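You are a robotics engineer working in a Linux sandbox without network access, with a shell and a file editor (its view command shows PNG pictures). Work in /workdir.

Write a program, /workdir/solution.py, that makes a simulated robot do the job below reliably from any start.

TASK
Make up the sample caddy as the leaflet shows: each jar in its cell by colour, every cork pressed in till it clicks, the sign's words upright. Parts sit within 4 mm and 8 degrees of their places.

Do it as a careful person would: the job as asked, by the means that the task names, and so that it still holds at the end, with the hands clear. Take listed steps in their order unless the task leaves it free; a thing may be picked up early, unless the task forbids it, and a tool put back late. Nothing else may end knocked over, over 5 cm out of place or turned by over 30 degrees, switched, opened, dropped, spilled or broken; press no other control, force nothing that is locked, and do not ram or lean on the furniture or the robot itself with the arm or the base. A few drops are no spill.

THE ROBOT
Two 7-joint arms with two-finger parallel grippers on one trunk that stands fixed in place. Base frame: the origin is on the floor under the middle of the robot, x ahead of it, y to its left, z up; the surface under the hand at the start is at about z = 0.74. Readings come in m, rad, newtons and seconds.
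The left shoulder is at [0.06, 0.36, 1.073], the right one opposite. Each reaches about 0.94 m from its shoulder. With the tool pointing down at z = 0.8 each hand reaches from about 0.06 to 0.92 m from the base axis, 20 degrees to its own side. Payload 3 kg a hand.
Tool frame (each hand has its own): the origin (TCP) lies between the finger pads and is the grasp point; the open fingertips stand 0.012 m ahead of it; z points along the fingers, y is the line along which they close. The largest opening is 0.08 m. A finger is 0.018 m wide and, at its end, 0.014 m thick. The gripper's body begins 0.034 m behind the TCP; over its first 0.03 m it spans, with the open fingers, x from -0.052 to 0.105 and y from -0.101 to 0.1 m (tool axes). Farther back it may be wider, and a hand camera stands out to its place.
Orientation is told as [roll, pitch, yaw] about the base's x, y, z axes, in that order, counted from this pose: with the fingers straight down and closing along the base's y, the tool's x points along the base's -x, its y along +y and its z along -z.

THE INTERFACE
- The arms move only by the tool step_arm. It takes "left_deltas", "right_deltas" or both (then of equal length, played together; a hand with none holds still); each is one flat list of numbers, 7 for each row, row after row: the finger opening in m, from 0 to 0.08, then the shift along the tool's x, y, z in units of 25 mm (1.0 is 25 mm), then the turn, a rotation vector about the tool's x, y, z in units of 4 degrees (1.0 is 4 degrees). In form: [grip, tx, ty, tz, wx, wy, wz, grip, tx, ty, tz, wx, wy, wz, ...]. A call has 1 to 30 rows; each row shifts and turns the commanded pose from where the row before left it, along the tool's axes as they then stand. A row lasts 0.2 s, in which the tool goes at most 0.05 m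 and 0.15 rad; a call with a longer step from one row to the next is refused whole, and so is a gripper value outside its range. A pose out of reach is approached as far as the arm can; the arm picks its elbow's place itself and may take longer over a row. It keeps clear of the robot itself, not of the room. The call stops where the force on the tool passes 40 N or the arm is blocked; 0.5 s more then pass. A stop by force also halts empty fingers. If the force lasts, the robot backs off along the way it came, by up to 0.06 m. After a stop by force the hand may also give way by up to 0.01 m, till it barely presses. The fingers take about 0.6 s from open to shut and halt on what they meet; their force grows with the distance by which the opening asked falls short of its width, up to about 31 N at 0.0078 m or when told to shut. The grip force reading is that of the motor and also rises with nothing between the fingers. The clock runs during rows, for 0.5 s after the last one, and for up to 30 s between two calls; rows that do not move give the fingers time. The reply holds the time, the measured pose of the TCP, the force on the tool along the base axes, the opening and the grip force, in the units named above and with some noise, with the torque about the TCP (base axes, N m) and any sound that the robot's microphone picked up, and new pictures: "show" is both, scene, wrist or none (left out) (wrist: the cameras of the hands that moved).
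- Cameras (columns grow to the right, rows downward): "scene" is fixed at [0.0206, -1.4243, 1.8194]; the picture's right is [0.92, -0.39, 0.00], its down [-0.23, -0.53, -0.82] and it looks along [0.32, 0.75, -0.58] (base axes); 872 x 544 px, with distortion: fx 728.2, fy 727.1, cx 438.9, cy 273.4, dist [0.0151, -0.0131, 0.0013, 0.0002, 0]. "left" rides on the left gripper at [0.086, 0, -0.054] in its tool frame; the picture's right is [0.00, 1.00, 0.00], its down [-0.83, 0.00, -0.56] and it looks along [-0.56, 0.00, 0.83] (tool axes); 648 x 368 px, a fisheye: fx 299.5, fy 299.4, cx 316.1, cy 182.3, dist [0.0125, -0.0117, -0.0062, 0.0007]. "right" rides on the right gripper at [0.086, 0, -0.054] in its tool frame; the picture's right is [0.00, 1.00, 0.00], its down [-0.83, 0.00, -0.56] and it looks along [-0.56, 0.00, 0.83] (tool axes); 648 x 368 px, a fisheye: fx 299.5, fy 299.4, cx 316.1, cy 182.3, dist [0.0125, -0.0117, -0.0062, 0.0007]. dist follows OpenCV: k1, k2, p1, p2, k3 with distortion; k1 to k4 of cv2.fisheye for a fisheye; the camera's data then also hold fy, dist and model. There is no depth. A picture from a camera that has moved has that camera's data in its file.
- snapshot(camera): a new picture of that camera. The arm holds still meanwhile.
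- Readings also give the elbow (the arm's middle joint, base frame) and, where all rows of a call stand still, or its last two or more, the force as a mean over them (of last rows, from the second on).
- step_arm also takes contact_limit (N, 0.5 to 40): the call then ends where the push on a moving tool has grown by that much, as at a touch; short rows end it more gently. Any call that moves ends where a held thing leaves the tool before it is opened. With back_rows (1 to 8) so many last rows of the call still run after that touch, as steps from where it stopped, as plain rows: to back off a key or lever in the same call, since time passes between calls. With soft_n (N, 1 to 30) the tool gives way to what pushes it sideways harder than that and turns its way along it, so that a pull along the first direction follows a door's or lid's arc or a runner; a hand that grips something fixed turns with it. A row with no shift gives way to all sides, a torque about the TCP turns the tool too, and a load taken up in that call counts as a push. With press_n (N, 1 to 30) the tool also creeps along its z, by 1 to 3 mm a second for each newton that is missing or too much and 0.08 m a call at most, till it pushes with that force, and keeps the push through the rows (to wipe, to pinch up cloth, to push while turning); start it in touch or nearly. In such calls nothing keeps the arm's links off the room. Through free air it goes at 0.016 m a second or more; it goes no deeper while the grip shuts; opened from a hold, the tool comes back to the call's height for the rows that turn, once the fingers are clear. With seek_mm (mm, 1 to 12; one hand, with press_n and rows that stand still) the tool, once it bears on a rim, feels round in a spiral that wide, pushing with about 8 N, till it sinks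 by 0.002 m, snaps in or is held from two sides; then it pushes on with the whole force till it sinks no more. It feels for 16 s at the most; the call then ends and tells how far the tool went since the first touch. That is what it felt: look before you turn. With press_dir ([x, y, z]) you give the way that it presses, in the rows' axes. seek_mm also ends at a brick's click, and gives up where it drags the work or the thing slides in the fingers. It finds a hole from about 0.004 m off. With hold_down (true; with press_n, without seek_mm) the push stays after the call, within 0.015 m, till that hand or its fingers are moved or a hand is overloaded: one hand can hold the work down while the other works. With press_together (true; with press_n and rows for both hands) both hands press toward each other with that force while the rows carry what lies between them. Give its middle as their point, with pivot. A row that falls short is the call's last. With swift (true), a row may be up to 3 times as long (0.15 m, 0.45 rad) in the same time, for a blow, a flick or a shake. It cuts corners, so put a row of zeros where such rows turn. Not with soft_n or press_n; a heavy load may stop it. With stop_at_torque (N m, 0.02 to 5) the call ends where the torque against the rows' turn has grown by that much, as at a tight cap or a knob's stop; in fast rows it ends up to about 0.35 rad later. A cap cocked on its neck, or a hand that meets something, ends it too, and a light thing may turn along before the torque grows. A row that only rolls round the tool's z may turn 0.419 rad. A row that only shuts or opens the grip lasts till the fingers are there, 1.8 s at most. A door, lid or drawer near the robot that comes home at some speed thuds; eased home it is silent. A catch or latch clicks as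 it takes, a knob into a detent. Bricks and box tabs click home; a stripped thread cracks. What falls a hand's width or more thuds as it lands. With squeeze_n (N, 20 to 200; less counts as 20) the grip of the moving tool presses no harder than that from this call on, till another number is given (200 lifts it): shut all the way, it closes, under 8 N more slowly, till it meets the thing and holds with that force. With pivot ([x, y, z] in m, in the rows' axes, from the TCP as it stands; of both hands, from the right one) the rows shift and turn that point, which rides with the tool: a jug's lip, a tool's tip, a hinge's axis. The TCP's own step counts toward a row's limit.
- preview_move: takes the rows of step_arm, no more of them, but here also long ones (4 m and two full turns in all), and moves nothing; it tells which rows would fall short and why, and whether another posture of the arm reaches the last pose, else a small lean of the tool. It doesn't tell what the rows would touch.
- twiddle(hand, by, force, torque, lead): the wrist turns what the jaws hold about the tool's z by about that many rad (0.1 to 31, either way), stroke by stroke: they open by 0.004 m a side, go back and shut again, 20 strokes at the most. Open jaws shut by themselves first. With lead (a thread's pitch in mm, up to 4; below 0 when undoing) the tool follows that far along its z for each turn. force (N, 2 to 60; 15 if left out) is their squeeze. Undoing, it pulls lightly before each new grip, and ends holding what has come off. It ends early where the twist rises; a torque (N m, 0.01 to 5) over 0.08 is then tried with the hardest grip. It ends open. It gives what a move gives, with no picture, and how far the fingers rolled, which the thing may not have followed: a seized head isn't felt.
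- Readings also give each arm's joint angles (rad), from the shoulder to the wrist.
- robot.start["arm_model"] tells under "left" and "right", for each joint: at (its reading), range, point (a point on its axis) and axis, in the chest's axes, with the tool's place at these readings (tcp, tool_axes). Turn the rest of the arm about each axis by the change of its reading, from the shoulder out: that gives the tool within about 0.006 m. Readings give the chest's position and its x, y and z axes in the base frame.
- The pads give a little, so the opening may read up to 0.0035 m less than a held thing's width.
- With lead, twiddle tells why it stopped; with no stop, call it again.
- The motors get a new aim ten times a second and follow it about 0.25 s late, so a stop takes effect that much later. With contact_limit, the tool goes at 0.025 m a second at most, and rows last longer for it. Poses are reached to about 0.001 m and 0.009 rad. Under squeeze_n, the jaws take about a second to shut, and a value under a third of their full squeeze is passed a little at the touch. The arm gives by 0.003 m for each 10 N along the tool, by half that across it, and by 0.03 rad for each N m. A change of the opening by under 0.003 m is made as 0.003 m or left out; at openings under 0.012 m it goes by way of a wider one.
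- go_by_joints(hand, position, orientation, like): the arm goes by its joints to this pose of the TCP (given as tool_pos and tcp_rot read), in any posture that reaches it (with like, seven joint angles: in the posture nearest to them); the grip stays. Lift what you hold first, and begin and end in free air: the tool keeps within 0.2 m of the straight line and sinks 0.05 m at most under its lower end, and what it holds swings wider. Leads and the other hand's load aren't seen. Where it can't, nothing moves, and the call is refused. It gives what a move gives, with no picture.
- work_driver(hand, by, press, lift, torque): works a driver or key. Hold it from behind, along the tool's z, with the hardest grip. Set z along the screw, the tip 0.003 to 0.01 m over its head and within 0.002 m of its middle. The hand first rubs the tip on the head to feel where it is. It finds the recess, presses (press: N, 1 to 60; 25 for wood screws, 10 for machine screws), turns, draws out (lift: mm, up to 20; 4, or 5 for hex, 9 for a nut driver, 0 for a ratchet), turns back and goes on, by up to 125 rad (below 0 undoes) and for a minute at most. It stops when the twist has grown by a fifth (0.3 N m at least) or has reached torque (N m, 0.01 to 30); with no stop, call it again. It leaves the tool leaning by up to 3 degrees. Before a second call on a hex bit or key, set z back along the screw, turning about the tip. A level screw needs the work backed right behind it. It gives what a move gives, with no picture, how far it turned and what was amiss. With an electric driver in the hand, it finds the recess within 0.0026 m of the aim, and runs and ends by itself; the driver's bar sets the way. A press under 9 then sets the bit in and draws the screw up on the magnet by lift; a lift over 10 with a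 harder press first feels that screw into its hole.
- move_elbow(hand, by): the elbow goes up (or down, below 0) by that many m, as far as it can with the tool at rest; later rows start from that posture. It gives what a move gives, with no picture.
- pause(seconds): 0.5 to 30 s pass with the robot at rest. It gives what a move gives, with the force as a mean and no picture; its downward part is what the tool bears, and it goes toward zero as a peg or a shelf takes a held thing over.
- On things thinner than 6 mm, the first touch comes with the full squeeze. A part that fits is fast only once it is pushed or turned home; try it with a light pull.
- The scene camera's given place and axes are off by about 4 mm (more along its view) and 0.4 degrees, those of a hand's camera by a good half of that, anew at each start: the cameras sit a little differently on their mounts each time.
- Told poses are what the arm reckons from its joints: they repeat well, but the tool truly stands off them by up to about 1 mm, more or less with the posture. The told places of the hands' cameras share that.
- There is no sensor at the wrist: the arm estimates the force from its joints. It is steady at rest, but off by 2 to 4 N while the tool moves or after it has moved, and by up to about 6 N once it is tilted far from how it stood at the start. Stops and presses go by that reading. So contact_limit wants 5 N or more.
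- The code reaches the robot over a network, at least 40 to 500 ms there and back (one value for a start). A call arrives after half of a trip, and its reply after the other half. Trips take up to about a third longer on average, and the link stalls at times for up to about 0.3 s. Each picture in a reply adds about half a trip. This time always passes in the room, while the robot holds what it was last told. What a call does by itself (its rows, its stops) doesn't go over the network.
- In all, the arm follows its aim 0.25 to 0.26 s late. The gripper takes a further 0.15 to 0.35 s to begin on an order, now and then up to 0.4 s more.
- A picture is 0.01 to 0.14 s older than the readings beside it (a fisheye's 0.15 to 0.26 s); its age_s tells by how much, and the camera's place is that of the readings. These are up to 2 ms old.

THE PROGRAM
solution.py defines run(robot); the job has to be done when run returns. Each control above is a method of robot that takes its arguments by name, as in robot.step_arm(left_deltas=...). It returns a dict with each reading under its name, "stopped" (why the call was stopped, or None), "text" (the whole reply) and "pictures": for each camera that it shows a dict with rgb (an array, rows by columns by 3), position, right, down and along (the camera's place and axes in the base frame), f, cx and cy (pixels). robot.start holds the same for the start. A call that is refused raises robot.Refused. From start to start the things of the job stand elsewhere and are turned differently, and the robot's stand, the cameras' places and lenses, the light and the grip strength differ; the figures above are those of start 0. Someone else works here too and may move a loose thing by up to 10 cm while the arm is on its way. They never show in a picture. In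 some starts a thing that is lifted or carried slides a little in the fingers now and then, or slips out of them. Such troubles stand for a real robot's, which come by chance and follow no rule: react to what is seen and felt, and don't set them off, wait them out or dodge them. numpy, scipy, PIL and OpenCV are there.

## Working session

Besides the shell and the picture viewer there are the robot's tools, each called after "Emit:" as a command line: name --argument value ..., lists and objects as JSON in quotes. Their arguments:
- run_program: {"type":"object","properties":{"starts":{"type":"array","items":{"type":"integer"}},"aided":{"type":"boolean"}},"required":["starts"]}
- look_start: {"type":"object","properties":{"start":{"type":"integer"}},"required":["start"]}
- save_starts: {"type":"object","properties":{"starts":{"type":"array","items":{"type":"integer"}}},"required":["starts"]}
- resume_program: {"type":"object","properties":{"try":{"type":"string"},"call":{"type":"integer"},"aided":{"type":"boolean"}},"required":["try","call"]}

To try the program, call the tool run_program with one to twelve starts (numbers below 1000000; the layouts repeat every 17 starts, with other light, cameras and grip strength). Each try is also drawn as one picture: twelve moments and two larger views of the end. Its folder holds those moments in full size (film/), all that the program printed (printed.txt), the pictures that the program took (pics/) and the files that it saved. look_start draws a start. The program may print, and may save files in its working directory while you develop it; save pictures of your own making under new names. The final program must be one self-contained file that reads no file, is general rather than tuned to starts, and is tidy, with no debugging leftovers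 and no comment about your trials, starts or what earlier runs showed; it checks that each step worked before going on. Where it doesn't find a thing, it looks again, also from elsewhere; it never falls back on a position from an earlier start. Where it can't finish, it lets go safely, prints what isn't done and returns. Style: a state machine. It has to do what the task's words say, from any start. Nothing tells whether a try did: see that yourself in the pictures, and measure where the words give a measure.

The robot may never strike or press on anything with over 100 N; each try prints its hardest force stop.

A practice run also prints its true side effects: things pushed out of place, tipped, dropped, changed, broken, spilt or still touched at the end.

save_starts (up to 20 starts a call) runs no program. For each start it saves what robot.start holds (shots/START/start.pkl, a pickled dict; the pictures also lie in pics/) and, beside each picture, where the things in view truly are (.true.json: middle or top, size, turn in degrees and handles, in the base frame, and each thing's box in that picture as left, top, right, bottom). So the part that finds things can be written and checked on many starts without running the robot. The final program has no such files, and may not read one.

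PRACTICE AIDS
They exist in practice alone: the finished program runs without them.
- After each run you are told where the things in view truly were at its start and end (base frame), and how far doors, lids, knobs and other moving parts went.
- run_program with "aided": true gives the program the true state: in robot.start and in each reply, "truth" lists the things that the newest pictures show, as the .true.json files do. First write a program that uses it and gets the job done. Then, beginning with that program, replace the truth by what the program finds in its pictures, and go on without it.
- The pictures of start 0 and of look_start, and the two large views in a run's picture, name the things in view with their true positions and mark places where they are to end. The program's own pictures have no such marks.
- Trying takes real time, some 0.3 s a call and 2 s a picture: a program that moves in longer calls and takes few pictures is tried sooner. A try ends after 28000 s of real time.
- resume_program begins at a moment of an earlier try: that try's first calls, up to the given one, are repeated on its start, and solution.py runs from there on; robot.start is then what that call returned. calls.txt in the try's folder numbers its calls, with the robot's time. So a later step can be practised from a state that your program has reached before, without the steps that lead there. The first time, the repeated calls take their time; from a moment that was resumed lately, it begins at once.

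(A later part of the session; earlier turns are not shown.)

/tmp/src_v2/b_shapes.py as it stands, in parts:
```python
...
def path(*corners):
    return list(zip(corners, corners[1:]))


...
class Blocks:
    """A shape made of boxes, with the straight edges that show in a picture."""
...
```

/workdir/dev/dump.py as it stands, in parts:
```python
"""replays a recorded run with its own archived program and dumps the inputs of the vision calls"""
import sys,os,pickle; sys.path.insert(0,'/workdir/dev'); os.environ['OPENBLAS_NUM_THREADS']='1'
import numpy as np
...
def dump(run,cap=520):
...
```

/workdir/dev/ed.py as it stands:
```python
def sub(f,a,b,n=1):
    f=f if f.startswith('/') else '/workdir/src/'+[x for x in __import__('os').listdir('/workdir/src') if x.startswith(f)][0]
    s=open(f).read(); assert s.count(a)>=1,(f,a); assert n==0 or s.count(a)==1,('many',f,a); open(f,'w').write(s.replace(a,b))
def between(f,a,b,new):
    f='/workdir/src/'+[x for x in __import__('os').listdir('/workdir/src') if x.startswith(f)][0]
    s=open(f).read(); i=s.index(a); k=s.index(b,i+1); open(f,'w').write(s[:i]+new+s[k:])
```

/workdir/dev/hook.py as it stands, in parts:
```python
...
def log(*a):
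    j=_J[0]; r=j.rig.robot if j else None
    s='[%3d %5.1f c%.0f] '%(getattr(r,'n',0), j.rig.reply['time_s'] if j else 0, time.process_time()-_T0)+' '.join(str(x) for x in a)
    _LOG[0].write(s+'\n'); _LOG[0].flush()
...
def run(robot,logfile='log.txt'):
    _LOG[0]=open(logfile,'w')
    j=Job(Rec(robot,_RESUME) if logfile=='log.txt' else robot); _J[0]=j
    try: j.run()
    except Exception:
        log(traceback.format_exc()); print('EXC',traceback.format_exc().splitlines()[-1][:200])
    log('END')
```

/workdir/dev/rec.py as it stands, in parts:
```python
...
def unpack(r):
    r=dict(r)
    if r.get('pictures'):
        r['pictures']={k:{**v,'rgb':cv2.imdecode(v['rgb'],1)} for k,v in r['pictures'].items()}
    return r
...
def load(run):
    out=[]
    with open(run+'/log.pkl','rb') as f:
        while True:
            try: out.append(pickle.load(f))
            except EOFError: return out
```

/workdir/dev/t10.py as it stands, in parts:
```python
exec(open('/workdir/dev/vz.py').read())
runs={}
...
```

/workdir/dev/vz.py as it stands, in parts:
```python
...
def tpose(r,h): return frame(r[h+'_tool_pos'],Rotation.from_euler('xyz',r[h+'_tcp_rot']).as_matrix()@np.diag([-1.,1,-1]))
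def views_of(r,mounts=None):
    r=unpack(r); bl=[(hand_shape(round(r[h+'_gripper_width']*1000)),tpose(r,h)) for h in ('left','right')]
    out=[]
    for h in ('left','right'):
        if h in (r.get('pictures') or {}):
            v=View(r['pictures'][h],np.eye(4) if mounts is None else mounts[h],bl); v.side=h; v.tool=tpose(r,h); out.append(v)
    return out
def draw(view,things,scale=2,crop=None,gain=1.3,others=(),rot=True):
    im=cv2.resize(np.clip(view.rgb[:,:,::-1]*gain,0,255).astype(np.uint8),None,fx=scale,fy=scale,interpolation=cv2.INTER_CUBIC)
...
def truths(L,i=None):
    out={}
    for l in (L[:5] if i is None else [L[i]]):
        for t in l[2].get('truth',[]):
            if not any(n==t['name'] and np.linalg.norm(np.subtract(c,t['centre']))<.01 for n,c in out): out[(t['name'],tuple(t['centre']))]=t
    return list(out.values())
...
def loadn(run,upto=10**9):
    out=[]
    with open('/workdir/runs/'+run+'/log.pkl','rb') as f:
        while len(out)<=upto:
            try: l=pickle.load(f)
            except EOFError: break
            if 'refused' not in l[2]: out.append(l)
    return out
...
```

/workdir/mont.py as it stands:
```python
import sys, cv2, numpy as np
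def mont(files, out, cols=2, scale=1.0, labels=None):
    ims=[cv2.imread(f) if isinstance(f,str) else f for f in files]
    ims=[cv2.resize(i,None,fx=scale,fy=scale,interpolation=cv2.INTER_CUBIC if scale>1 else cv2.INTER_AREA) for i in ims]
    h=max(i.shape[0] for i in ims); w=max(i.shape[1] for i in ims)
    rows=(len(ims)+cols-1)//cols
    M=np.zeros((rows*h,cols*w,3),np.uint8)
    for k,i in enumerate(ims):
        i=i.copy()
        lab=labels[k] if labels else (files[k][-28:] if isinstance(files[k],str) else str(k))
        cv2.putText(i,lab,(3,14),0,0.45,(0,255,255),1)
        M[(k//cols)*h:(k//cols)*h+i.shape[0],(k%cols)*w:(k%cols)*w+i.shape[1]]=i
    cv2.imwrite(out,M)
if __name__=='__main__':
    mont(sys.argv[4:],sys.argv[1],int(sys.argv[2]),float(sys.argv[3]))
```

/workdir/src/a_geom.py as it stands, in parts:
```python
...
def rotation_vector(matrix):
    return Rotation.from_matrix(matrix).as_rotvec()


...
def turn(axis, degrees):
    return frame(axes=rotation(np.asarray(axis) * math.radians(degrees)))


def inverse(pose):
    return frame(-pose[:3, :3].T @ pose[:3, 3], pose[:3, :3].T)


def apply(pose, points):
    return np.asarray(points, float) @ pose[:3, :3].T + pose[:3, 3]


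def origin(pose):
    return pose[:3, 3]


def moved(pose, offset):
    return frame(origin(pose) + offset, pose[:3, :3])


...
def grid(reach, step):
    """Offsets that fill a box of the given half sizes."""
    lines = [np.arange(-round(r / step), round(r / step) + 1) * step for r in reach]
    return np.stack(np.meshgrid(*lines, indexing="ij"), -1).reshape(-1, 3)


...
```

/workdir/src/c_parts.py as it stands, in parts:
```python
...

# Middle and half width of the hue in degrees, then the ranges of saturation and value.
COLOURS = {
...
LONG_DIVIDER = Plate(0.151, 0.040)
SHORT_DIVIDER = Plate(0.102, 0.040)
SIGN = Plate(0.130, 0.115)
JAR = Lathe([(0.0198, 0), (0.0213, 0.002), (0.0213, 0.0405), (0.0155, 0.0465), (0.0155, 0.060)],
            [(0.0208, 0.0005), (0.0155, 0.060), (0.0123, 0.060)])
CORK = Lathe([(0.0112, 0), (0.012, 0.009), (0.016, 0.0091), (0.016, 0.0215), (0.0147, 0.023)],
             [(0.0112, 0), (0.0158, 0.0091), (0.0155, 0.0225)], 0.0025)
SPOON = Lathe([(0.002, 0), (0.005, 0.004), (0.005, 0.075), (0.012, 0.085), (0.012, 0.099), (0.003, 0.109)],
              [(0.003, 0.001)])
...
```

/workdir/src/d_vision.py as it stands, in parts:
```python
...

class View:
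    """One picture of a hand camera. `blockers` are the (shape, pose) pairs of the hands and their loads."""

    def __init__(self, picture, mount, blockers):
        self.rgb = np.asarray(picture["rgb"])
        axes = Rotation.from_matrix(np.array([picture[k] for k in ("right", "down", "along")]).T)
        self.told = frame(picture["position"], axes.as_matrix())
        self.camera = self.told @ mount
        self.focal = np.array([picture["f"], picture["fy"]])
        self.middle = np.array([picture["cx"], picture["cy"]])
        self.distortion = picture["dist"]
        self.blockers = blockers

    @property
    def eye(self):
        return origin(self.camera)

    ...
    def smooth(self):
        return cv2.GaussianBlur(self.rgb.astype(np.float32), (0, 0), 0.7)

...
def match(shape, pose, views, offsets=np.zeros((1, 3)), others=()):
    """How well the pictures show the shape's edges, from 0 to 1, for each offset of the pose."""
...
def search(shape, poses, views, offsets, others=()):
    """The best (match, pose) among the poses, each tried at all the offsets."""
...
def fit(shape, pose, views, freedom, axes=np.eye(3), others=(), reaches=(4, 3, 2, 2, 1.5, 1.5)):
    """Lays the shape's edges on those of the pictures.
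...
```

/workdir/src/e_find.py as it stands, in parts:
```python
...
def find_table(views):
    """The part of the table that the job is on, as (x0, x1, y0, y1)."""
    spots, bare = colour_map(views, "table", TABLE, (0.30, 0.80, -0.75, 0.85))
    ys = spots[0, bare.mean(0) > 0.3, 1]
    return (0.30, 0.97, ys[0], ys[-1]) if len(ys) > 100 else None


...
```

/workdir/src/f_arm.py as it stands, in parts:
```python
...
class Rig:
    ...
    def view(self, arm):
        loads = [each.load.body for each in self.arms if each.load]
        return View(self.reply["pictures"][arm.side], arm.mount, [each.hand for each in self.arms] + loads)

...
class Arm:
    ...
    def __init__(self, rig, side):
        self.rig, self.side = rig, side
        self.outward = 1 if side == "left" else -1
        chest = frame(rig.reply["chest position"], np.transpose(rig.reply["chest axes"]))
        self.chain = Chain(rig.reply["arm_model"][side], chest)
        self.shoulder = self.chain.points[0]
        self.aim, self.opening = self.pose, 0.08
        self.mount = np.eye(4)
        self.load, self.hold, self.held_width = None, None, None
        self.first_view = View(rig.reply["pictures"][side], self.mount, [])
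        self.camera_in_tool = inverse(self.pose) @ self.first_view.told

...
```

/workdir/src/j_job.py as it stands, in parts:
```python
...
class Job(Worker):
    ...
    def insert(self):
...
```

```bash
sleep 420; cat /tmp/dump.out; ls -la /workdir/data
```

```text
013_start1 134 12 18
013_start16 152 17 24
013_start2 126 11 16
013_start3 142 11 16
Giving up: the right hand finds no place to look from.
014_start35 521 109 119
Giving up: the left hand finds no place to look from.
Giving up: a cork is out of reach.
Not done: cork of the orange jar, cork of the purple jar
014_start34 469 71 111
Giving up: the left hand finds no place to look from.
Not done: cork of the orange jar
014_start38 406 67 75
Giving up: the left hand finds no place to look from.
Giving up: the yellow jar is not where it was.
Giving up: the left hand finds no place to look from.
Giving up: the left hand finds no place to look from.
Not done: long divider, yellow jar, cork of the yellow jar, cork of the green jar, cork of the purple jar
014_start40 422 89 107
014_start42 373 48 55
Giving up: the left hand finds no place to look from.
Giving up: the left hand finds no place to look from.
Giving up: the left hand finds no place to look from.
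Giving up: stopped in row 4 (left hand): the arm was blocked; the commanded pose is now the measured one.
014_start41 521 87 128
Giving up: the second short divider is not found.
Giving up: the orange jar is not found.
Giving up: the purple jar is out of reach.
Giving up: the left hand finds no place to look from.
014_start45 521 65 104
Giving up: the left hand finds no place to look from.
Giving up: a cork is out of reach.
014_start44 521 94 146
Giving up: the left hand finds no place to look from.
Giving up: the left hand finds no place to look from.
Giving up: there is no place to set the cork of the yellow jar down.
Not done: first short divider, cork of the yellow jar, cork of the green jar, cork of the blue jar, cork of the orange jar, cork of the purple jar, spoon, sign
014_start47 256 48 55
total 325176
drwxr-xr-x  2 agent agent     4096 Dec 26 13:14 .
drwxr-xr-x 11 agent agent     4096 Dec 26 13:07 ..
-rw-r--r--  1 agent agent  5743049 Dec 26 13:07 013_start1.pkl
-rw-r--r--  1 agent agent  8643309 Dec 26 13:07 013_start16.pkl
-rw-r--r--  1 agent agent  4770625 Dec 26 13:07 013_start2.pkl
-rw-r--r--  1 agent agent  4949485 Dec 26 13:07 013_start3.pkl
-rw-r--r--  1 agent agent 35002687 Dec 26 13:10 014_start34.pkl
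-rw-r--r--  1 agent agent 43394689 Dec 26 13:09 014_start35.pkl
-rw-r--r--  1 agent agent 25661072 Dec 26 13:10 014_start38.pkl
-rw-r--r--  1 agent agent 35057004 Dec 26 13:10 014_start40.pkl
-rw-r--r--  1 agent agent 43543267 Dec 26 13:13 014_start41.pkl
-rw-r--r--  1 agent agent 18828343 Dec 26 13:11 014_start42.pkl
-rw-r--r--  1 agent agent 51585402 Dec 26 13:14 014_start44.pkl
-rw-r--r--  1 agent agent 37269993 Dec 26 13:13 014_start45.pkl
-rw-r--r--  1 agent agent 18486247 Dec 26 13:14 014_start47.pkl
```

```bash
cd /workdir; cp -r src src_v3
python3 - <<'E'
import sys; sys.path.insert(0,'/workdir/dev')
from ed import *
sub('d_','''class View:
    """One picture of a hand camera. `blockers` are the (shape, pose) pairs of the hands and their loads."""

    def __init__(self, picture, mount, blockers):
        self.rgb = np.asarray(picture["rgb"])
''','''def white_balance(picture):
    """The gains that give the table top, which fills much of the picture, its known colour."""
    pixels = cv2.blur(np.asarray(picture["rgb"], np.float32), (5, 5))[::4, ::4].reshape(-1, 3)
    casts = np.log(pixels[(pixels[:, 1] > 25) & (pixels[:, 1] < 170)] / TABLE_COLOUR + 0.01)
    casts -= casts[:, 1:2]
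    cast = np.zeros(3)
    for reach in (0.18, 0.12, 0.08, 0.06):
        alike = np.linalg.norm(casts - cast, axis=1) < reach
        cast = np.median(casts[alike], axis=0) if alike.sum() > 100 else cast
    return np.exp(-cast).astype(np.float32)


class View:
    """One picture of a hand camera. `blockers` are the (shape, pose) pairs of the hands and their loads."""

    def __init__(self, picture, mount, gains, blockers):
        self.rgb, self.gains = np.asarray(picture["rgb"]), gains
''')
sub('d_','cv2.GaussianBlur(self.rgb.astype(np.float32), (0, 0), 0.7)','cv2.GaussianBlur(self.rgb * self.gains, (0, 0), 0.7)')
sub('c_','# Middle and half width','TABLE_COLOUR = (60, 81, 66)\n\n# Middle and half width')
sub('f_','arm.mount, [each.hand','arm.mount, arm.gains, [each.hand')
sub('f_','''        self.mount = np.eye(4)
''','''        self.mount, self.gains = np.eye(4), white_balance(rig.reply["pictures"][side])
''')
sub('f_','View(rig.reply["pictures"][side], self.mount, [])','View(rig.reply["pictures"][side], self.mount, self.gains, [])')
sub('/workdir/dev/vz.py',"def views_of(r,mounts=None):","GAINS={'left':np.ones(3,np.float32),'right':np.ones(3,np.float32)}\ndef views_of(r,mounts=None):")
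sub('/workdir/dev/vz.py',"mounts[h],bl)","mounts[h],GAINS[h],bl)")
sub('/workdir/dev/vz.py',"    return out\nimport re","    for h in GAINS: GAINS[h]=white_balance(unpack(out[0][2])['pictures'][h])\n    return out\nimport re")
E
cat > dev/ds.py <<'E'
exec(open('/workdir/dev/vz.py').read())
import types
def _B(bs): return [(globals()[s] if isinstance(s,str) else Blocks(s),p) for s,p in bs]
def _pic(p): return {**p,'rgb':cv2.imdecode(p['rgb'],1)}
def records(kind,runs=None,keep=lambda r:True):
    for f in sorted(glob.glob('/workdir/data/*.pkl')):
        if runs and not any(f.endswith('start%s.pkl'%r) for r in runs): continue
        out,pics=pickle.load(open(f,'rb')); G={s:white_balance(_pic(pics[0,s])) for s in ('left','right')}
        for r in out:
            if r['kind']!=kind or not keep(r): continue
            r=types.SimpleNamespace(**r); vs=[]
            for d in r.views:
                v=View(_pic(pics[d['key']]),np.eye(4),G[d['key'][1]],_B(d['blockers'])); v.camera=d['camera']; v.truth=d['truth'] or []; v.key=d['key']; vs.append(v)
            r.views=vs
            for k in ('bodies','room','others'):
                if hasattr(r,k): setattr(r,k,_B(getattr(r,k)))
            if hasattr(r,'shape'): r.shape=globals()[r.shape]
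            r.tag=r.run[9:]+':%d'%r.n
            yield r
KEY={JAR:'jar',CORK:'cork',SPOON:'spoon',SIGN:'sign',LONG_DIVIDER:'long div',SHORT_DIVIDER:'short div'}
def true_of(shape,centre,views,within=.03):
    tr=[t for t in views[-1].truth if KEY[shape] in t['name']]
    t=min(tr,key=lambda t:np.linalg.norm(centre-t['centre']),default=None)
    return t if t and np.linalg.norm(centre-t['centre'])<within else None
def fv(v,n=1): return '['+' '.join('%5.*f'%(n,x) for x in np.ravel(v))+']'
E
cat > dev/t11.py <<'E'
exec(open('/workdir/dev/vz.py').read())
for d in sorted(glob.glob('/workdir/runs/01[134]_*')):
    L=loadn(os.path.basename(d),4); V=[v for l in L[1:5] for v in views_of(l[2])]
    area=find_table(V); sg=[t for t in truths(L) if 'sign' in t['name']]
    # board colour after the balance
    out=[]
    for side in ('left','right'):
        px=np.vstack([v.smooth[60:300:4,100:550:4].reshape(-1,3) for v in V if v.side==side])
        h,s,val=cv2.split(cv2.cvtColor((px/255)[None].astype(np.float32),cv2.COLOR_RGB2HSV)); h,s,val=h[0],s[0],val[0]
        t=(h>15)&(h<60)&(s>.25)&(s<.6)&(val>.3); g=(h>90)&(h<180)&(s>.12); w=(s<.12)&(val>.3)
        out.append('%s gain %s board h %.0f s %.2f v %.2f | table h %.0f s %.2f v %.2f'%(side[0],GAINS[side].round(2),np.median(h[t]),np.median(s[t]),np.median(val[t]),np.median(h[g]),np.median(s[g]),np.median(val[g])))
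    print(d[-11:],*out,np.round(area[2:],3),round(sg[0]['centre'][1]+.862,3) if sg else '')
E
python3 dev/t11.py; cat /tmp/dump.out | grep ^01
```

```text
/011_start0 l gain [1.05 1.   0.96] board h 34 s 0.41 v 0.48 | table h 137 s 0.27 v 0.27 r gain [1.01 1.   0.97] board h 35 s 0.39 v 0.71 | table h 137 s 0.26 v 0.41 [-0.655  0.59 ] 0.59
011_start11 l gain [1.07 1.   0.91] board h 34 s 0.41 v 0.48 | table h 138 s 0.27 v 0.27 r gain [1.03 1.   0.93] board h 36 s 0.39 v 0.68 | table h 138 s 0.26 v 0.44 [-0.61  0.64] 0.64
011_start13 l gain [0.94 1.   1.06] board h 35 s 0.41 v 0.46 | table h 137 s 0.27 v 0.26 r gain [1.01 1.   1.01] board h 35 s 0.41 v 0.52 | table h 137 s 0.27 v 0.31 [-0.535  0.74 ] 0.74
011_start16 l gain [0.9  1.   1.08] board h 35 s 0.41 v 0.42 | table h 136 s 0.26 v 0.27 r gain [0.97 1.   1.01] board h 36 s 0.39 v 0.61 | table h 140 s 0.26 v 0.40 [-0.56  0.68] 0.69
/011_start2 l gain [0.98 1.   1.09] board h 32 s 0.41 v 0.42 | table h 138 s 0.25 v 0.25 r gain [0.97 1.   1.08] board h 36 s 0.39 v 0.66 | table h 137 s 0.26 v 0.43 [-0.585  0.685] 0.69
/011_start4 l gain [0.98 1.   1.1 ] board h 34 s 0.41 v 0.40 | table h 136 s 0.27 v 0.24 r gain [1.01 1.   1.04] board h 34 s 0.41 v 0.52 | table h 139 s 0.26 v 0.32 [-0.56  0.69] 0.69
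/011_start5 l gain [1.02 1.   0.98] board h 33 s 0.41 v 0.49 | table h 137 s 0.26 v 0.27 r gain [0.98 1.   1.01] board h 36 s 0.40 v 0.67 | table h 138 s 0.26 v 0.44 [-0.61   0.635] 0.64
/011_start9 l gain [0.95 1.   1.07] board h 34 s 0.41 v 0.46 | table h 136 s 0.26 v 0.26 r gain [0.99 1.   0.98] board h 35 s 0.41 v 0.55 | table h 137 s 0.26 v 0.32 [-0.66   0.595] 0.59
/013_start1 l gain [0.99 1.   1.02] board h 35 s 0.41 v 0.45 | table h 136 s 0.27 v 0.25 r gain [1.01 1.   0.99] board h 36 s 0.39 v 0.62 | table h 137 s 0.26 v 0.40 [-0.535  0.74 ] 0.74
013_start16 l gain [0.9  1.   1.08] board h 35 s 0.41 v 0.42 | table h 136 s 0.26 v 0.27 r gain [0.97 1.   1.01] board h 36 s 0.39 v 0.62 | table h 140 s 0.26 v 0.40 [-0.56  0.68] 0.69
/013_start2 l gain [0.98 1.   1.09] board h 32 s 0.41 v 0.43 | table h 138 s 0.25 v 0.25 r gain [0.97 1.   1.08] board h 36 s 0.39 v 0.68 | table h 137 s 0.26 v 0.43 [-0.585  0.685] 0.69
/013_start3 l gain [0.96 1.   1.02] board h 35 s 0.41 v 0.51 | table h 137 s 0.26 v 0.30 r gain [0.98 1.   1.  ] board h 36 s 0.39 v 0.60 | table h 139 s 0.26 v 0.36 [-0.555  0.69 ] 0.69
014_start34 l gain [1.05 1.   1.03] board h 33 s 0.42 v 0.36 | table h 137 s 0.28 v 0.19 r gain [1.01 1.   1.05] board h 35 s 0.41 v 0.52 | table h 137 s 0.27 v 0.29 [-0.68   0.585] 0.59
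014_start35 l gain [1.02 1.   0.99] board h 32 s 0.43 v 0.36 | table h 137 s 0.26 v 0.20 r gain [0.99 1.   1.  ] board h 34 s 0.39 v 0.57 | table h 144 s 0.26 v 0.36 [-0.505  0.745] 0.74
014_start38 l gain [0.97 1.   1.01] board h 34 s 0.41 v 0.43 | table h 136 s 0.26 v 0.25 r gain [0.98 1.   1.  ] board h 36 s 0.40 v 0.63 | table h 138 s 0.26 v 0.40 [-0.56   0.685] 0.69
014_start40 l gain [1.05 1.   0.97] board h 34 s 0.42 v 0.50 | table h 138 s 0.26 v 0.29 r gain [1.01 1.   0.97] board h 35 s 0.41 v 0.59 | table h 137 s 0.26 v 0.35 [-0.605  0.64 ] 0.64
014_start41 l gain [1.12 1.   0.96] board h 33 s 0.42 v 0.49 | table h 138 s 0.27 v 0.25 r gain [1.   1.   1.05] board h 35 s 0.41 v 0.61 | table h 135 s 0.25 v 0.35 [-0.655  0.59 ] 0.59
014_start42 l gain [1.04 1.   1.  ] board h 34 s 0.42 v 0.44 | table h 137 s 0.27 v 0.25 r gain [1.01 1.   0.99] board h 37 s 0.39 v 0.67 | table h 138 s 0.27 v 0.42 [-0.585  0.69 ] 0.69
014_start44 l gain [1.05 1.   0.96] board h 34 s 0.42 v 0.41 | table h 138 s 0.27 v 0.22 r gain [0.99 1.   1.  ] board h 35 s 0.41 v 0.51 | table h 137 s 0.26 v 0.32 [-0.61  0.64] 0.64
014_start45 l gain [1.   1.   1.02] board h 34 s 0.41 v 0.49 | table h 137 s 0.26 v 0.27 r gain [0.96 1.   1.03] board h 36 s 0.40 v 0.60 | table h 138 s 0.26 v 0.36 [-0.635  0.645] 0.64
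014_start46 l gain [0.97 1.   0.99] board h 34 s 0.41 v 0.45 | table h 137 s 0.26 v 0.27 r gain [1.02 1.   0.97] board h 35 s 0.40 v 0.61 | table h 138 s 0.26 v 0.37 [-0.56  0.69] 0.69
014_start47 l gain [1.03 1.   1.02] board h 33 s 0.42 v 0.39 | table h 137 s 0.27 v 0.22 r gain [1.11 1.   0.95] board h 33 s 0.42 v 0.51 | table h 139 s 0.26 v 0.31 [-0.505  0.74 ] 0.74
014_start48 l gain [1.01 1.   1.01] board h 34 s 0.43 v 0.44 | table h 135 s 0.26 v 0.26 r gain [1.13 1.   0.94] board h 35 s 0.41 v 0.61 | table h 139 s 0.27 v 0.37 [-0.515  0.735] 0.74
014_start49 l gain [0.98 1.   1.03] board h 34 s 0.41 v 0.47 | table h 137 s 0.26 v 0.28 r gain [0.98 1.   0.99] board h 37 s 0.39 v 0.72 | table h 137 s 0.26 v 0.44 [-0.56   0.685] 0.69
013_start1 134 12 18
013_start16 152 17 24
013_start2 126 11 16
013_start3 142 11 16
014_start35 521 109 119
014_start34 469 71 111
014_start38 406 67 75
014_start40 422 89 107
014_start42 373 48 55
014_start41 521 87 128
014_start45 521 65 104
014_start44 521 94 146
014_start47 256 48 55
```

```bash
cd /workdir; cat > dev/t12.py <<'E'
exec(open('/workdir/dev/ds.py').read())
def new(r):
    shape,tool,others,views=r.shape,r.tool,r.others,r.views
    def refined(poses,offsets,freedom):
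        pose=search(shape,poses,views,offsets,others)[1]
        pose=fit(shape,pose,views,np.array(freedom),tool[:3,:3],others)
        return match(shape,pose,views,others=others)[0],pose
    ax=tool[:3,:3]
    free_x=.002 if shape in (JAR,LONG_DIVIDER) else .0002
    a=refined([tool@r.hold],grid((.003 if free_x>.001 else 0,.002,0),.001)@ax.T,(free_x,.001,.0005,.3,.3,.3))
    lat=moved(tool,(origin(a[1])-origin(tool@r.hold))@ax[:,1]*ax[:,1])
    slides=np.outer(np.arange(-1,16)*.001,-Z)
    b=refined([lat@r.hold],slides,(.0002,.001,.001,.3,.3,.3))
    c=refined([lat@turn(Y,s)@r.hold for s in sorted(range(-24,25,2),key=abs)],np.outer(np.arange(-6,12)*.001,-Z),(.0002,.001,.001,.3,1,.3))
    return a,b,c
seen=set()
for r in records('see_load',keep=lambda r:r['shape']==sys.argv[1]):
    if (r.run,r.name,r.tries,len(r.views)) in seen: continue
    seen.add((r.run,r.name,r.tries,len(r.views)))
    c=lambda P:apply(P,r.shape.centre); P0=r.tool@r.hold; t=true_of(r.shape,c(P0),r.views)
    T=lambda v:r.tool[:3,:3].T@v*1000
    sw=lambda P:np.degrees(rotation_vector((inverse(P0)@P)[:3,:3]))@(P0[:3,:3].T@r.tool[:3,1])
    print(r.tag.ljust(8),len(r.views),r.tries,'true',fv(T(t['centre']-c(P0)),0) if t else ' '*19,t['tilt'] if t else ' ',*['| %.2f %s %3.0f'%(s,fv(T(c(P)-c(P0))),sw(P)) for s,P in new(r)])
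E
python3 dev/t12.py SHORT_DIVIDER; python3 dev/t12.py LONG_DIVIDER
```

```text
1:62     1 0 true [   -0    -1    -0] 0 | 0.65 [ -0.0  -1.3  -0.1]   0 | 0.76 [  0.0  -1.4  -1.1]   0 | 0.81 [ -0.6  -1.4  -3.0]  -2
1:70     2 1 true [    4     1    -5] 3 | 0.39 [  0.0   0.7  -0.2]  -0 | 0.40 [  0.0   0.5   0.5]  -0 | 0.50 [  1.5   0.6   0.2]   4
1:90     1 0 true [   -1    -0    -1] 0 | 0.65 [  0.0  -1.1  -0.0]   0 | 0.76 [  0.0  -1.1  -1.0]  -0 | 0.81 [ -0.6  -1.1  -2.9]  -2
16:82    1 0 true [    2    -0     0] 0 | 0.73 [  0.0   0.9   0.1]   0 | 0.76 [ -0.0   0.9   0.5]  -0 | 0.81 [ -0.6   0.8   0.3]  -2
16:101   1 0 true [    1    -0     1] 0 | 0.80 [  0.0   0.8   0.1]  -0 | 0.79 [  0.0   0.8   0.3]  -0 | 0.83 [ -0.5   0.7  -0.6]  -1
2:63     1 0 true [   -0     0     0] 1 | 0.68 [ -0.1   0.2  -0.2]  -0 | 0.71 [ -0.1   0.3   0.3]  -0 | 0.75 [ -0.5   0.2   0.4]  -2
2:83     1 0 true [   -0    -0    -0] 0 | 0.75 [  0.1   0.8   0.1]  -0 | 0.81 [ -0.0   0.7   1.9]  -0 | 0.80 [ -0.1   0.7   1.5]  -0
3:70     1 0 true [    2     0     0] 0 | 0.79 [ -0.0   0.6  -0.0]  -0 | 0.78 [ -0.0   0.6  -0.4]  -0 | 0.82 [ -0.5   0.6  -1.4]  -2
3:90     1 0 true [    2    -0    -0] 0 | 0.77 [ -0.0   0.6  -0.2]   0 | 0.78 [  0.0   0.6  -0.8]  -0 | 0.83 [ -0.5   0.6  -2.5]  -2
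34:63    1 0 true [    1    -1     0] 0 | 0.71 [  0.0   0.8   0.0]  -0 | 0.84 [ -0.0   0.8   1.8]  -0 | 0.84 [ -0.1   0.8   1.4]  -0
34:85    1 0 true [    1     0     0] 0 | 0.70 [ -0.0   1.0  -0.1]  -0 | 0.83 [  0.0   1.0   1.4]  -0 | 0.85 [ -0.5   1.0   0.5]  -2
34:86    2 0 true [    1     0    -0] 0 | 0.76 [  0.0   0.8  -0.1]  -0 | 0.76 [  0.1   0.8  -0.1]  -0 | 0.79 [ -0.6   0.9  -0.6]  -1
35:63    1 0 true [   -1     0    -0] 0 | 0.58 [ -0.0   0.8  -0.0]   0 | 0.66 [  0.0   0.8  -1.0]  -0 | 0.78 [ -0.6   0.8  -2.9]  -2
35:64    2 0 true [   -1     0    -0] 0 | 0.53 [ -0.0   0.3   0.0]   0 | 0.58 [ -0.0   0.4  -0.6]   0 | 0.57 [  0.0   0.4  -0.5]   0
35:84    1 0 true [    1    -0    -0] 0 | 0.67 [  0.0   0.7   0.0]  -0 | 0.68 [  0.1   0.7  -0.3]  -0 | 0.81 [ -0.5   0.7  -1.9]  -2
38:72    1 0 true [    2    -0    -0] 0 | 0.66 [  0.0   0.1  -0.0]   0 | 0.85 [ -0.0   0.1   2.8]  -0 | 0.85 [ -0.0   0.1   2.7]  -0
38:92    1 0 true [    1     1     1] 0 | 0.71 [  0.1   0.1   0.2]   0 | 0.86 [ -0.0   0.2   2.1]  -0 | 0.86 [ -0.1   0.2   1.5]  -1
40:80    1 0 true [    1     0     0] 0 | 0.83 [ -0.0   1.0  -0.1]  -0 | 0.83 [ -0.0   1.0  -0.1]  -0 | 0.83 [ -0.0   1.0  -0.3]  -0
40:111   1 1 true [    0    -0     3] 18 | 0.41 [  0.0   1.2  -0.0]   0 | 0.44 [  0.0   1.3   0.8]   0 | 0.71 [  6.4   1.2   1.9]  22
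40:115   2 1 true [    0    -0     3] 18 | 0.27 [  0.0   1.2   0.0]   0 | 0.29 [ -0.0   1.3  10.2]   0 | 0.65 [  6.4   1.1   1.4]  22
40:136   1 0 true [    2    -0    -0] 0 | 0.84 [  0.0   1.2   0.1]  -0 | 0.84 [  0.0   1.2   0.2]  -0 | 0.85 [ -0.0   1.3  -0.4]  -1
41:73    1 0 true [    3     0    -1] 0 | 0.71 [  0.1   1.0   0.2]   0 | 0.83 [ -0.0   1.0   1.9]  -0 | 0.84 [ -0.1   1.0   1.4]  -1
41:93    1 0 true [    2     0    -1] 0 | 0.75 [  0.1   1.1   0.1]   0 | 0.84 [  0.0   1.1   1.3]  -0 | 0.85 [ -0.0   1.1   0.7]  -1
42:76    1 0 true [    1     0     0] 0 | 0.71 [ -0.0   0.8  -0.1]   0 | 0.73 [  0.0   0.8  -0.7]  -0 | 0.83 [ -0.5   0.8  -2.0]  -2
42:79    2 0 true [    2    -0    -0] 0 | 0.71 [ -0.0   0.5  -0.1]   0 | 0.71 [  0.0   0.5  -0.4]  -0 | 0.74 [ -0.6   0.6  -1.7]  -2
42:99    1 0 true [    1     1    -0] 0 | 0.72 [  0.0   0.6   0.0]  -0 | 0.72 [  0.0   0.6   0.0]  -0 | 0.84 [ -0.6   0.6  -1.8]  -2
42:100   2 0 true [    1     1     0] 0 | 0.68 [ -0.0   0.5  -0.1]   0 | 0.68 [ -0.0   0.5  -0.2]  -0 | 0.76 [ -0.7   0.6  -1.9]  -2
44:62    1 0 true [   -0    -1    -1] 0 | 0.71 [  0.0  -1.0  -0.0]   0 | 0.76 [ -0.0  -1.0  -1.1]  -0 | 0.78 [ -0.5  -1.0  -2.3]  -2
44:81    1 0 true [   -1    -1    -0] 0 | 0.77 [ -0.0  -1.2  -0.1]   0 | 0.80 [ -0.0  -1.2  -1.1]   0 | 0.83 [ -0.6  -1.2  -2.0]  -2
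45:70    1 0 true [   -1     1    -0] 0 | 0.69 [ -0.1  -0.8  -0.2]  -0 | 0.81 [  0.0  -0.8   1.1]  -0 | 0.83 [ -0.6  -0.8   0.3]  -1
47:63    1 0 true [    1     0     3] 0 | 0.50 [  0.0   0.9   0.0]  -0 | 0.81 [ -0.0   0.9   6.0]  -0 | 0.82 [ -0.5   0.9   4.5]  -2
47:94    1 0 true [   -0     0     1] 0 | 0.68 [ -0.1   0.9  -0.2]  -0 | 0.80 [  0.0   0.9   1.9]  -0 | 0.83 [ -0.5   0.9   0.6]  -2
1:43     1 0 true [   -0     0     0] 0 | 0.80 [ -0.0   0.9  -0.1]   0 | 0.81 [  0.0   0.9  -1.0]   0 | 0.85 [ -0.0   0.8  -2.1]   0
16:62    1 0 true [    1    -0     0] 0 | 0.81 [  0.1  -1.0  -0.1]   0 | 0.81 [  0.0  -1.0  -0.1]   0 | 0.81 [  0.0  -1.0  -0.1]   0
2:44     1 0 true [    0    -1    -0] 0 | 0.85 [ -0.2   0.3  -0.0]   0 | 0.85 [ -0.0   0.5  -1.4]   0 | 0.85 [  0.1   0.5  -2.0]   0
3:51     1 0 true [    1     0    -0] 0 | 0.78 [  0.4  -1.1  -0.1]   0 | 0.83 [  0.1  -1.1   0.1]   0 | 0.83 [  0.1  -1.1   0.2]   0
34:43    1 0 true [    1    -0     1] 0 | 0.86 [  0.1   0.0   0.1]  -0 | 0.86 [ -0.0   0.1   0.9]  -0 | 0.86 [ -0.1   0.0   0.7]  -0
35:43    1 0 true [    0     0     0] 0 | 0.86 [ -0.3  -0.9  -0.0]   0 | 0.85 [ -0.2  -0.9  -1.2]  -0 | 0.85 [ -0.1  -0.9  -2.6]  -0
38:53    1 0 true [    1     0    -1] 0 | 0.81 [ -0.1   0.5  -0.0]   0 | 0.82 [  0.0   0.4  -1.0]   0 | 0.83 [  0.1   0.4  -1.7]   0
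40:44    1 0 true [    0     0    -0] 0 | 0.84 [ -1.0   0.0  -0.0]   0 | 0.66 [ -0.1  -0.0  -0.9]  -0 | 0.84 [ -0.2  -0.0  -4.9]  -1
40:51    1 1 true [    1     0     0] 3 | 0.75 [ -0.8   0.2   0.1]  -0 | 0.64 [ -0.0   0.2  -0.6]  -0 | 0.84 [ -1.0   0.3   3.9]  -3
41:54    1 0 true [    2     1    -0] 0 | 0.86 [  0.3   0.6  -0.1]   0 | 0.86 [  0.1   0.6   0.9]   0 | 0.86 [  0.1   0.6   1.0]   0
42:57    1 0 true [    0     0     0] 0 | 0.81 [ -0.1  -1.2  -0.0]   0 | 0.82 [  0.0  -1.2  -0.9]   0 | 0.82 [  0.0  -1.2  -0.9]   0
44:43    1 0 true [   -1     1    -0] 0 | 0.80 [ -0.4   0.8  -0.1]  -0 | 0.80 [ -0.1   0.8  -1.3]  -0 | 0.80 [ -0.0   0.8  -2.8]  -0
45:51    1 0 true [    0    -0     0] 0 | 0.83 [  0.3   1.0   0.0]  -0 | 0.84 [  0.1   1.0   1.8]  -0 | 0.84 [  0.1   1.0   1.8]  -0
47:44    1 0 true [    1     0     0] 0 | 0.83 [  0.1   0.1  -0.1]  -0 | 0.83 [ -0.0   0.1  -1.3]   0 | 0.83 [  0.0   0.1  -1.9]   0
```

```bash
cd /workdir; cat > dev/t13.py <<'E'
import glob,re
for d in sorted(glob.glob('/workdir/runs/01[34]_*')):
    L=open(d+'/log.txt').read().split('\n'); cur=None; out=[]
    for i,l in enumerate(L):
        if '] == ' in l: cur=l.split('== ')[1]
        if 'see_load' in l and cur and 'divider' in cur: sl=re.search(r'slid (\[.*?\])',l); sl=sl.group(1) if sl else l[30:90]
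        if '> sink' in l and 'divider' in cur:
            seg=[]
            for m in L[i+1:i+8]:
                if '< sink' in m or 'TROUBLE' in m: break
                seg.append(m)
            z=[re.search(r'\[([\d.\- ]+)\] err',m).group(1).split() for m in seg if 'play' in m]
            out.append('%s %s %s'%(cur[7:12],sl,'direct' if len(z)==1 else 'SEEK from z%s dxy %.1f %.1f'%(z[0][2],float(z[1][0])-float(z[0][0]),float(z[1][1])-float(z[0][1]))))
    print(d[-11:],' | '.join(out))
E
python3 dev/t13.py; grep -h mount runs/014_start4[24]/log.txt runs/014_start35/log.txt | cut -c1-120
```

```text
/013_start1 long  [-0.0 0.9 -0.2] direct | first [-3.5 -1.3 4.1] SEEK from z820.9 dxy -1.2 -0.3 | first [3.2 0.6 -4.1] direct | secon [-2.0 -1.0 1.0] SEEK from z820.4 dxy 2.6 0.2
013_start16 long  [0.1 -1.0 -0.1] SEEK from z799.9 dxy -1.0 -2.1 | first [0.2 0.9 -0.1] direct | secon [-0.4 0.8 0.1] direct
/013_start2 long  [-0.2 0.3 0.0] direct | first [-0.3 0.2 0.0] SEEK from z812.6 dxy -0.2 1.1 | secon [0.8 0.8 0.0] direct
/013_start3 long  [0.4 -1.1 -0.1] direct | first [0.5 0.6 -3.3] SEEK from z819.5 dxy 0.4 -2.3 | secon [-1.9 0.6 1.2] direct
014_start34 long  [-0.0 0.0 0.0] SEEK from z817.3 dxy -1.2 1.9 | first [0.5 0.8 0.1] direct | secon [-0.3 0.9 -0.2] direct
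014_start35 long  [-0.3 -0.9 -0.0] SEEK from z816.3 dxy 1.4 -0.7 | first [-1.7 0.3 0.2] direct | secon [-1.1 0.6 -0.4] direct
014_start38 long  [-0.1 0.5 -0.1] direct | first [1.3 0.1 0.1] SEEK from z821.7 dxy 0.4 0.8 | secon [1.0 0.1 0.1] direct
014_start40 long  [-1.0 0.0 -0.0] SEEK from z819.8 dxy -0.8 -1.5 | first [-0.7 1.0 -0.0] SEEK from z819.6 dxy 4.1 0.8 | first [-1.3 1.3 3.1] SEEK from z823.5 dxy 0.8 1.0 | secon [-0.5 1.2 0.1] direct
014_start41 long  [0.3 0.6 -0.1] direct | first [0.5 1.0 0.1] SEEK from z821.0 dxy 0.6 -0.3 | secon [0.5 1.1 0.0] SEEK from z819.3 dxy 2.5 -0.6
014_start42 long  [-0.1 -1.2 -0.0] direct | first [-1.3 0.5 -0.1] direct | secon [-1.8 0.4 0.6] direct
014_start44 long  [-0.4 0.8 -0.1] direct | first [-1.2 -1.0 -0.1] direct | secon [-1.4 -1.2 0.1] SEEK from z819.7 dxy 2.0 -0.7
014_start45 long  [0.3 1.0 -0.0] direct | first [-0.4 -0.8 0.1] SEEK from z822.8 dxy -0.1 -1.5
014_start46 long  [-0.2 -1.0 -0.0] SEEK from z819.4 dxy -0.6 -1.3 | first [-2.9 -0.3 -0.3] direct | secon [-0.7 -0.0 -0.1] direct
014_start47 long  [0.1 0.1 -0.2] direct | secon [0.1 0.9 -0.4] direct
014_start48 long  [-0.1 -1.0 -0.1] direct | first [-1.6 0.0 -0.5] direct
014_start49 long  [-0.5 1.2 0.1] SEEK from z812.7 dxy -0.6 -4.6 | first [0.4 -0.7 0.2] SEEK from z820.6 dxy 1.2 2.0 | secon [-0.5 -0.7 0.3] direct
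[ 18  55.8 c6]     mount [1.29 -0.31 0.14] [-0.13 -0.03 -0.04] [411.7 21.9 740.0] tilt 0.0 yaw -90.3
[ 22  72.0 c6]     mount [1.04 0.68 1.46] [-0.19 -0.04 -0.03] [410.2 20.9 740.0] tilt 0.0 yaw -90.4
[ 17  50.1 c5]     mount [-0.64 -1.19 -0.23] [-0.28 -0.12 -0.07] [408.0 19.0 740.0] tilt 0.0 yaw -90.1
[ 21  65.5 c6]     mount [-0.62 -0.61 0.77] [-0.09 0.14 0.12] [407.0 17.3 740.0] tilt 0.0 yaw -89.8
[ 17  55.9 c6]     mount [-0.17 0.44 4.73] [-0.12 -0.02 -0.01] [414.3 20.4 740.0] tilt 0.0 yaw -90.2
[ 21  71.2 c7]     mount [1.61 1.89 -0.14] [-0.10 -0.03 -0.05] [415.4 21.7 740.0] tilt 0.0 yaw -90.2
```

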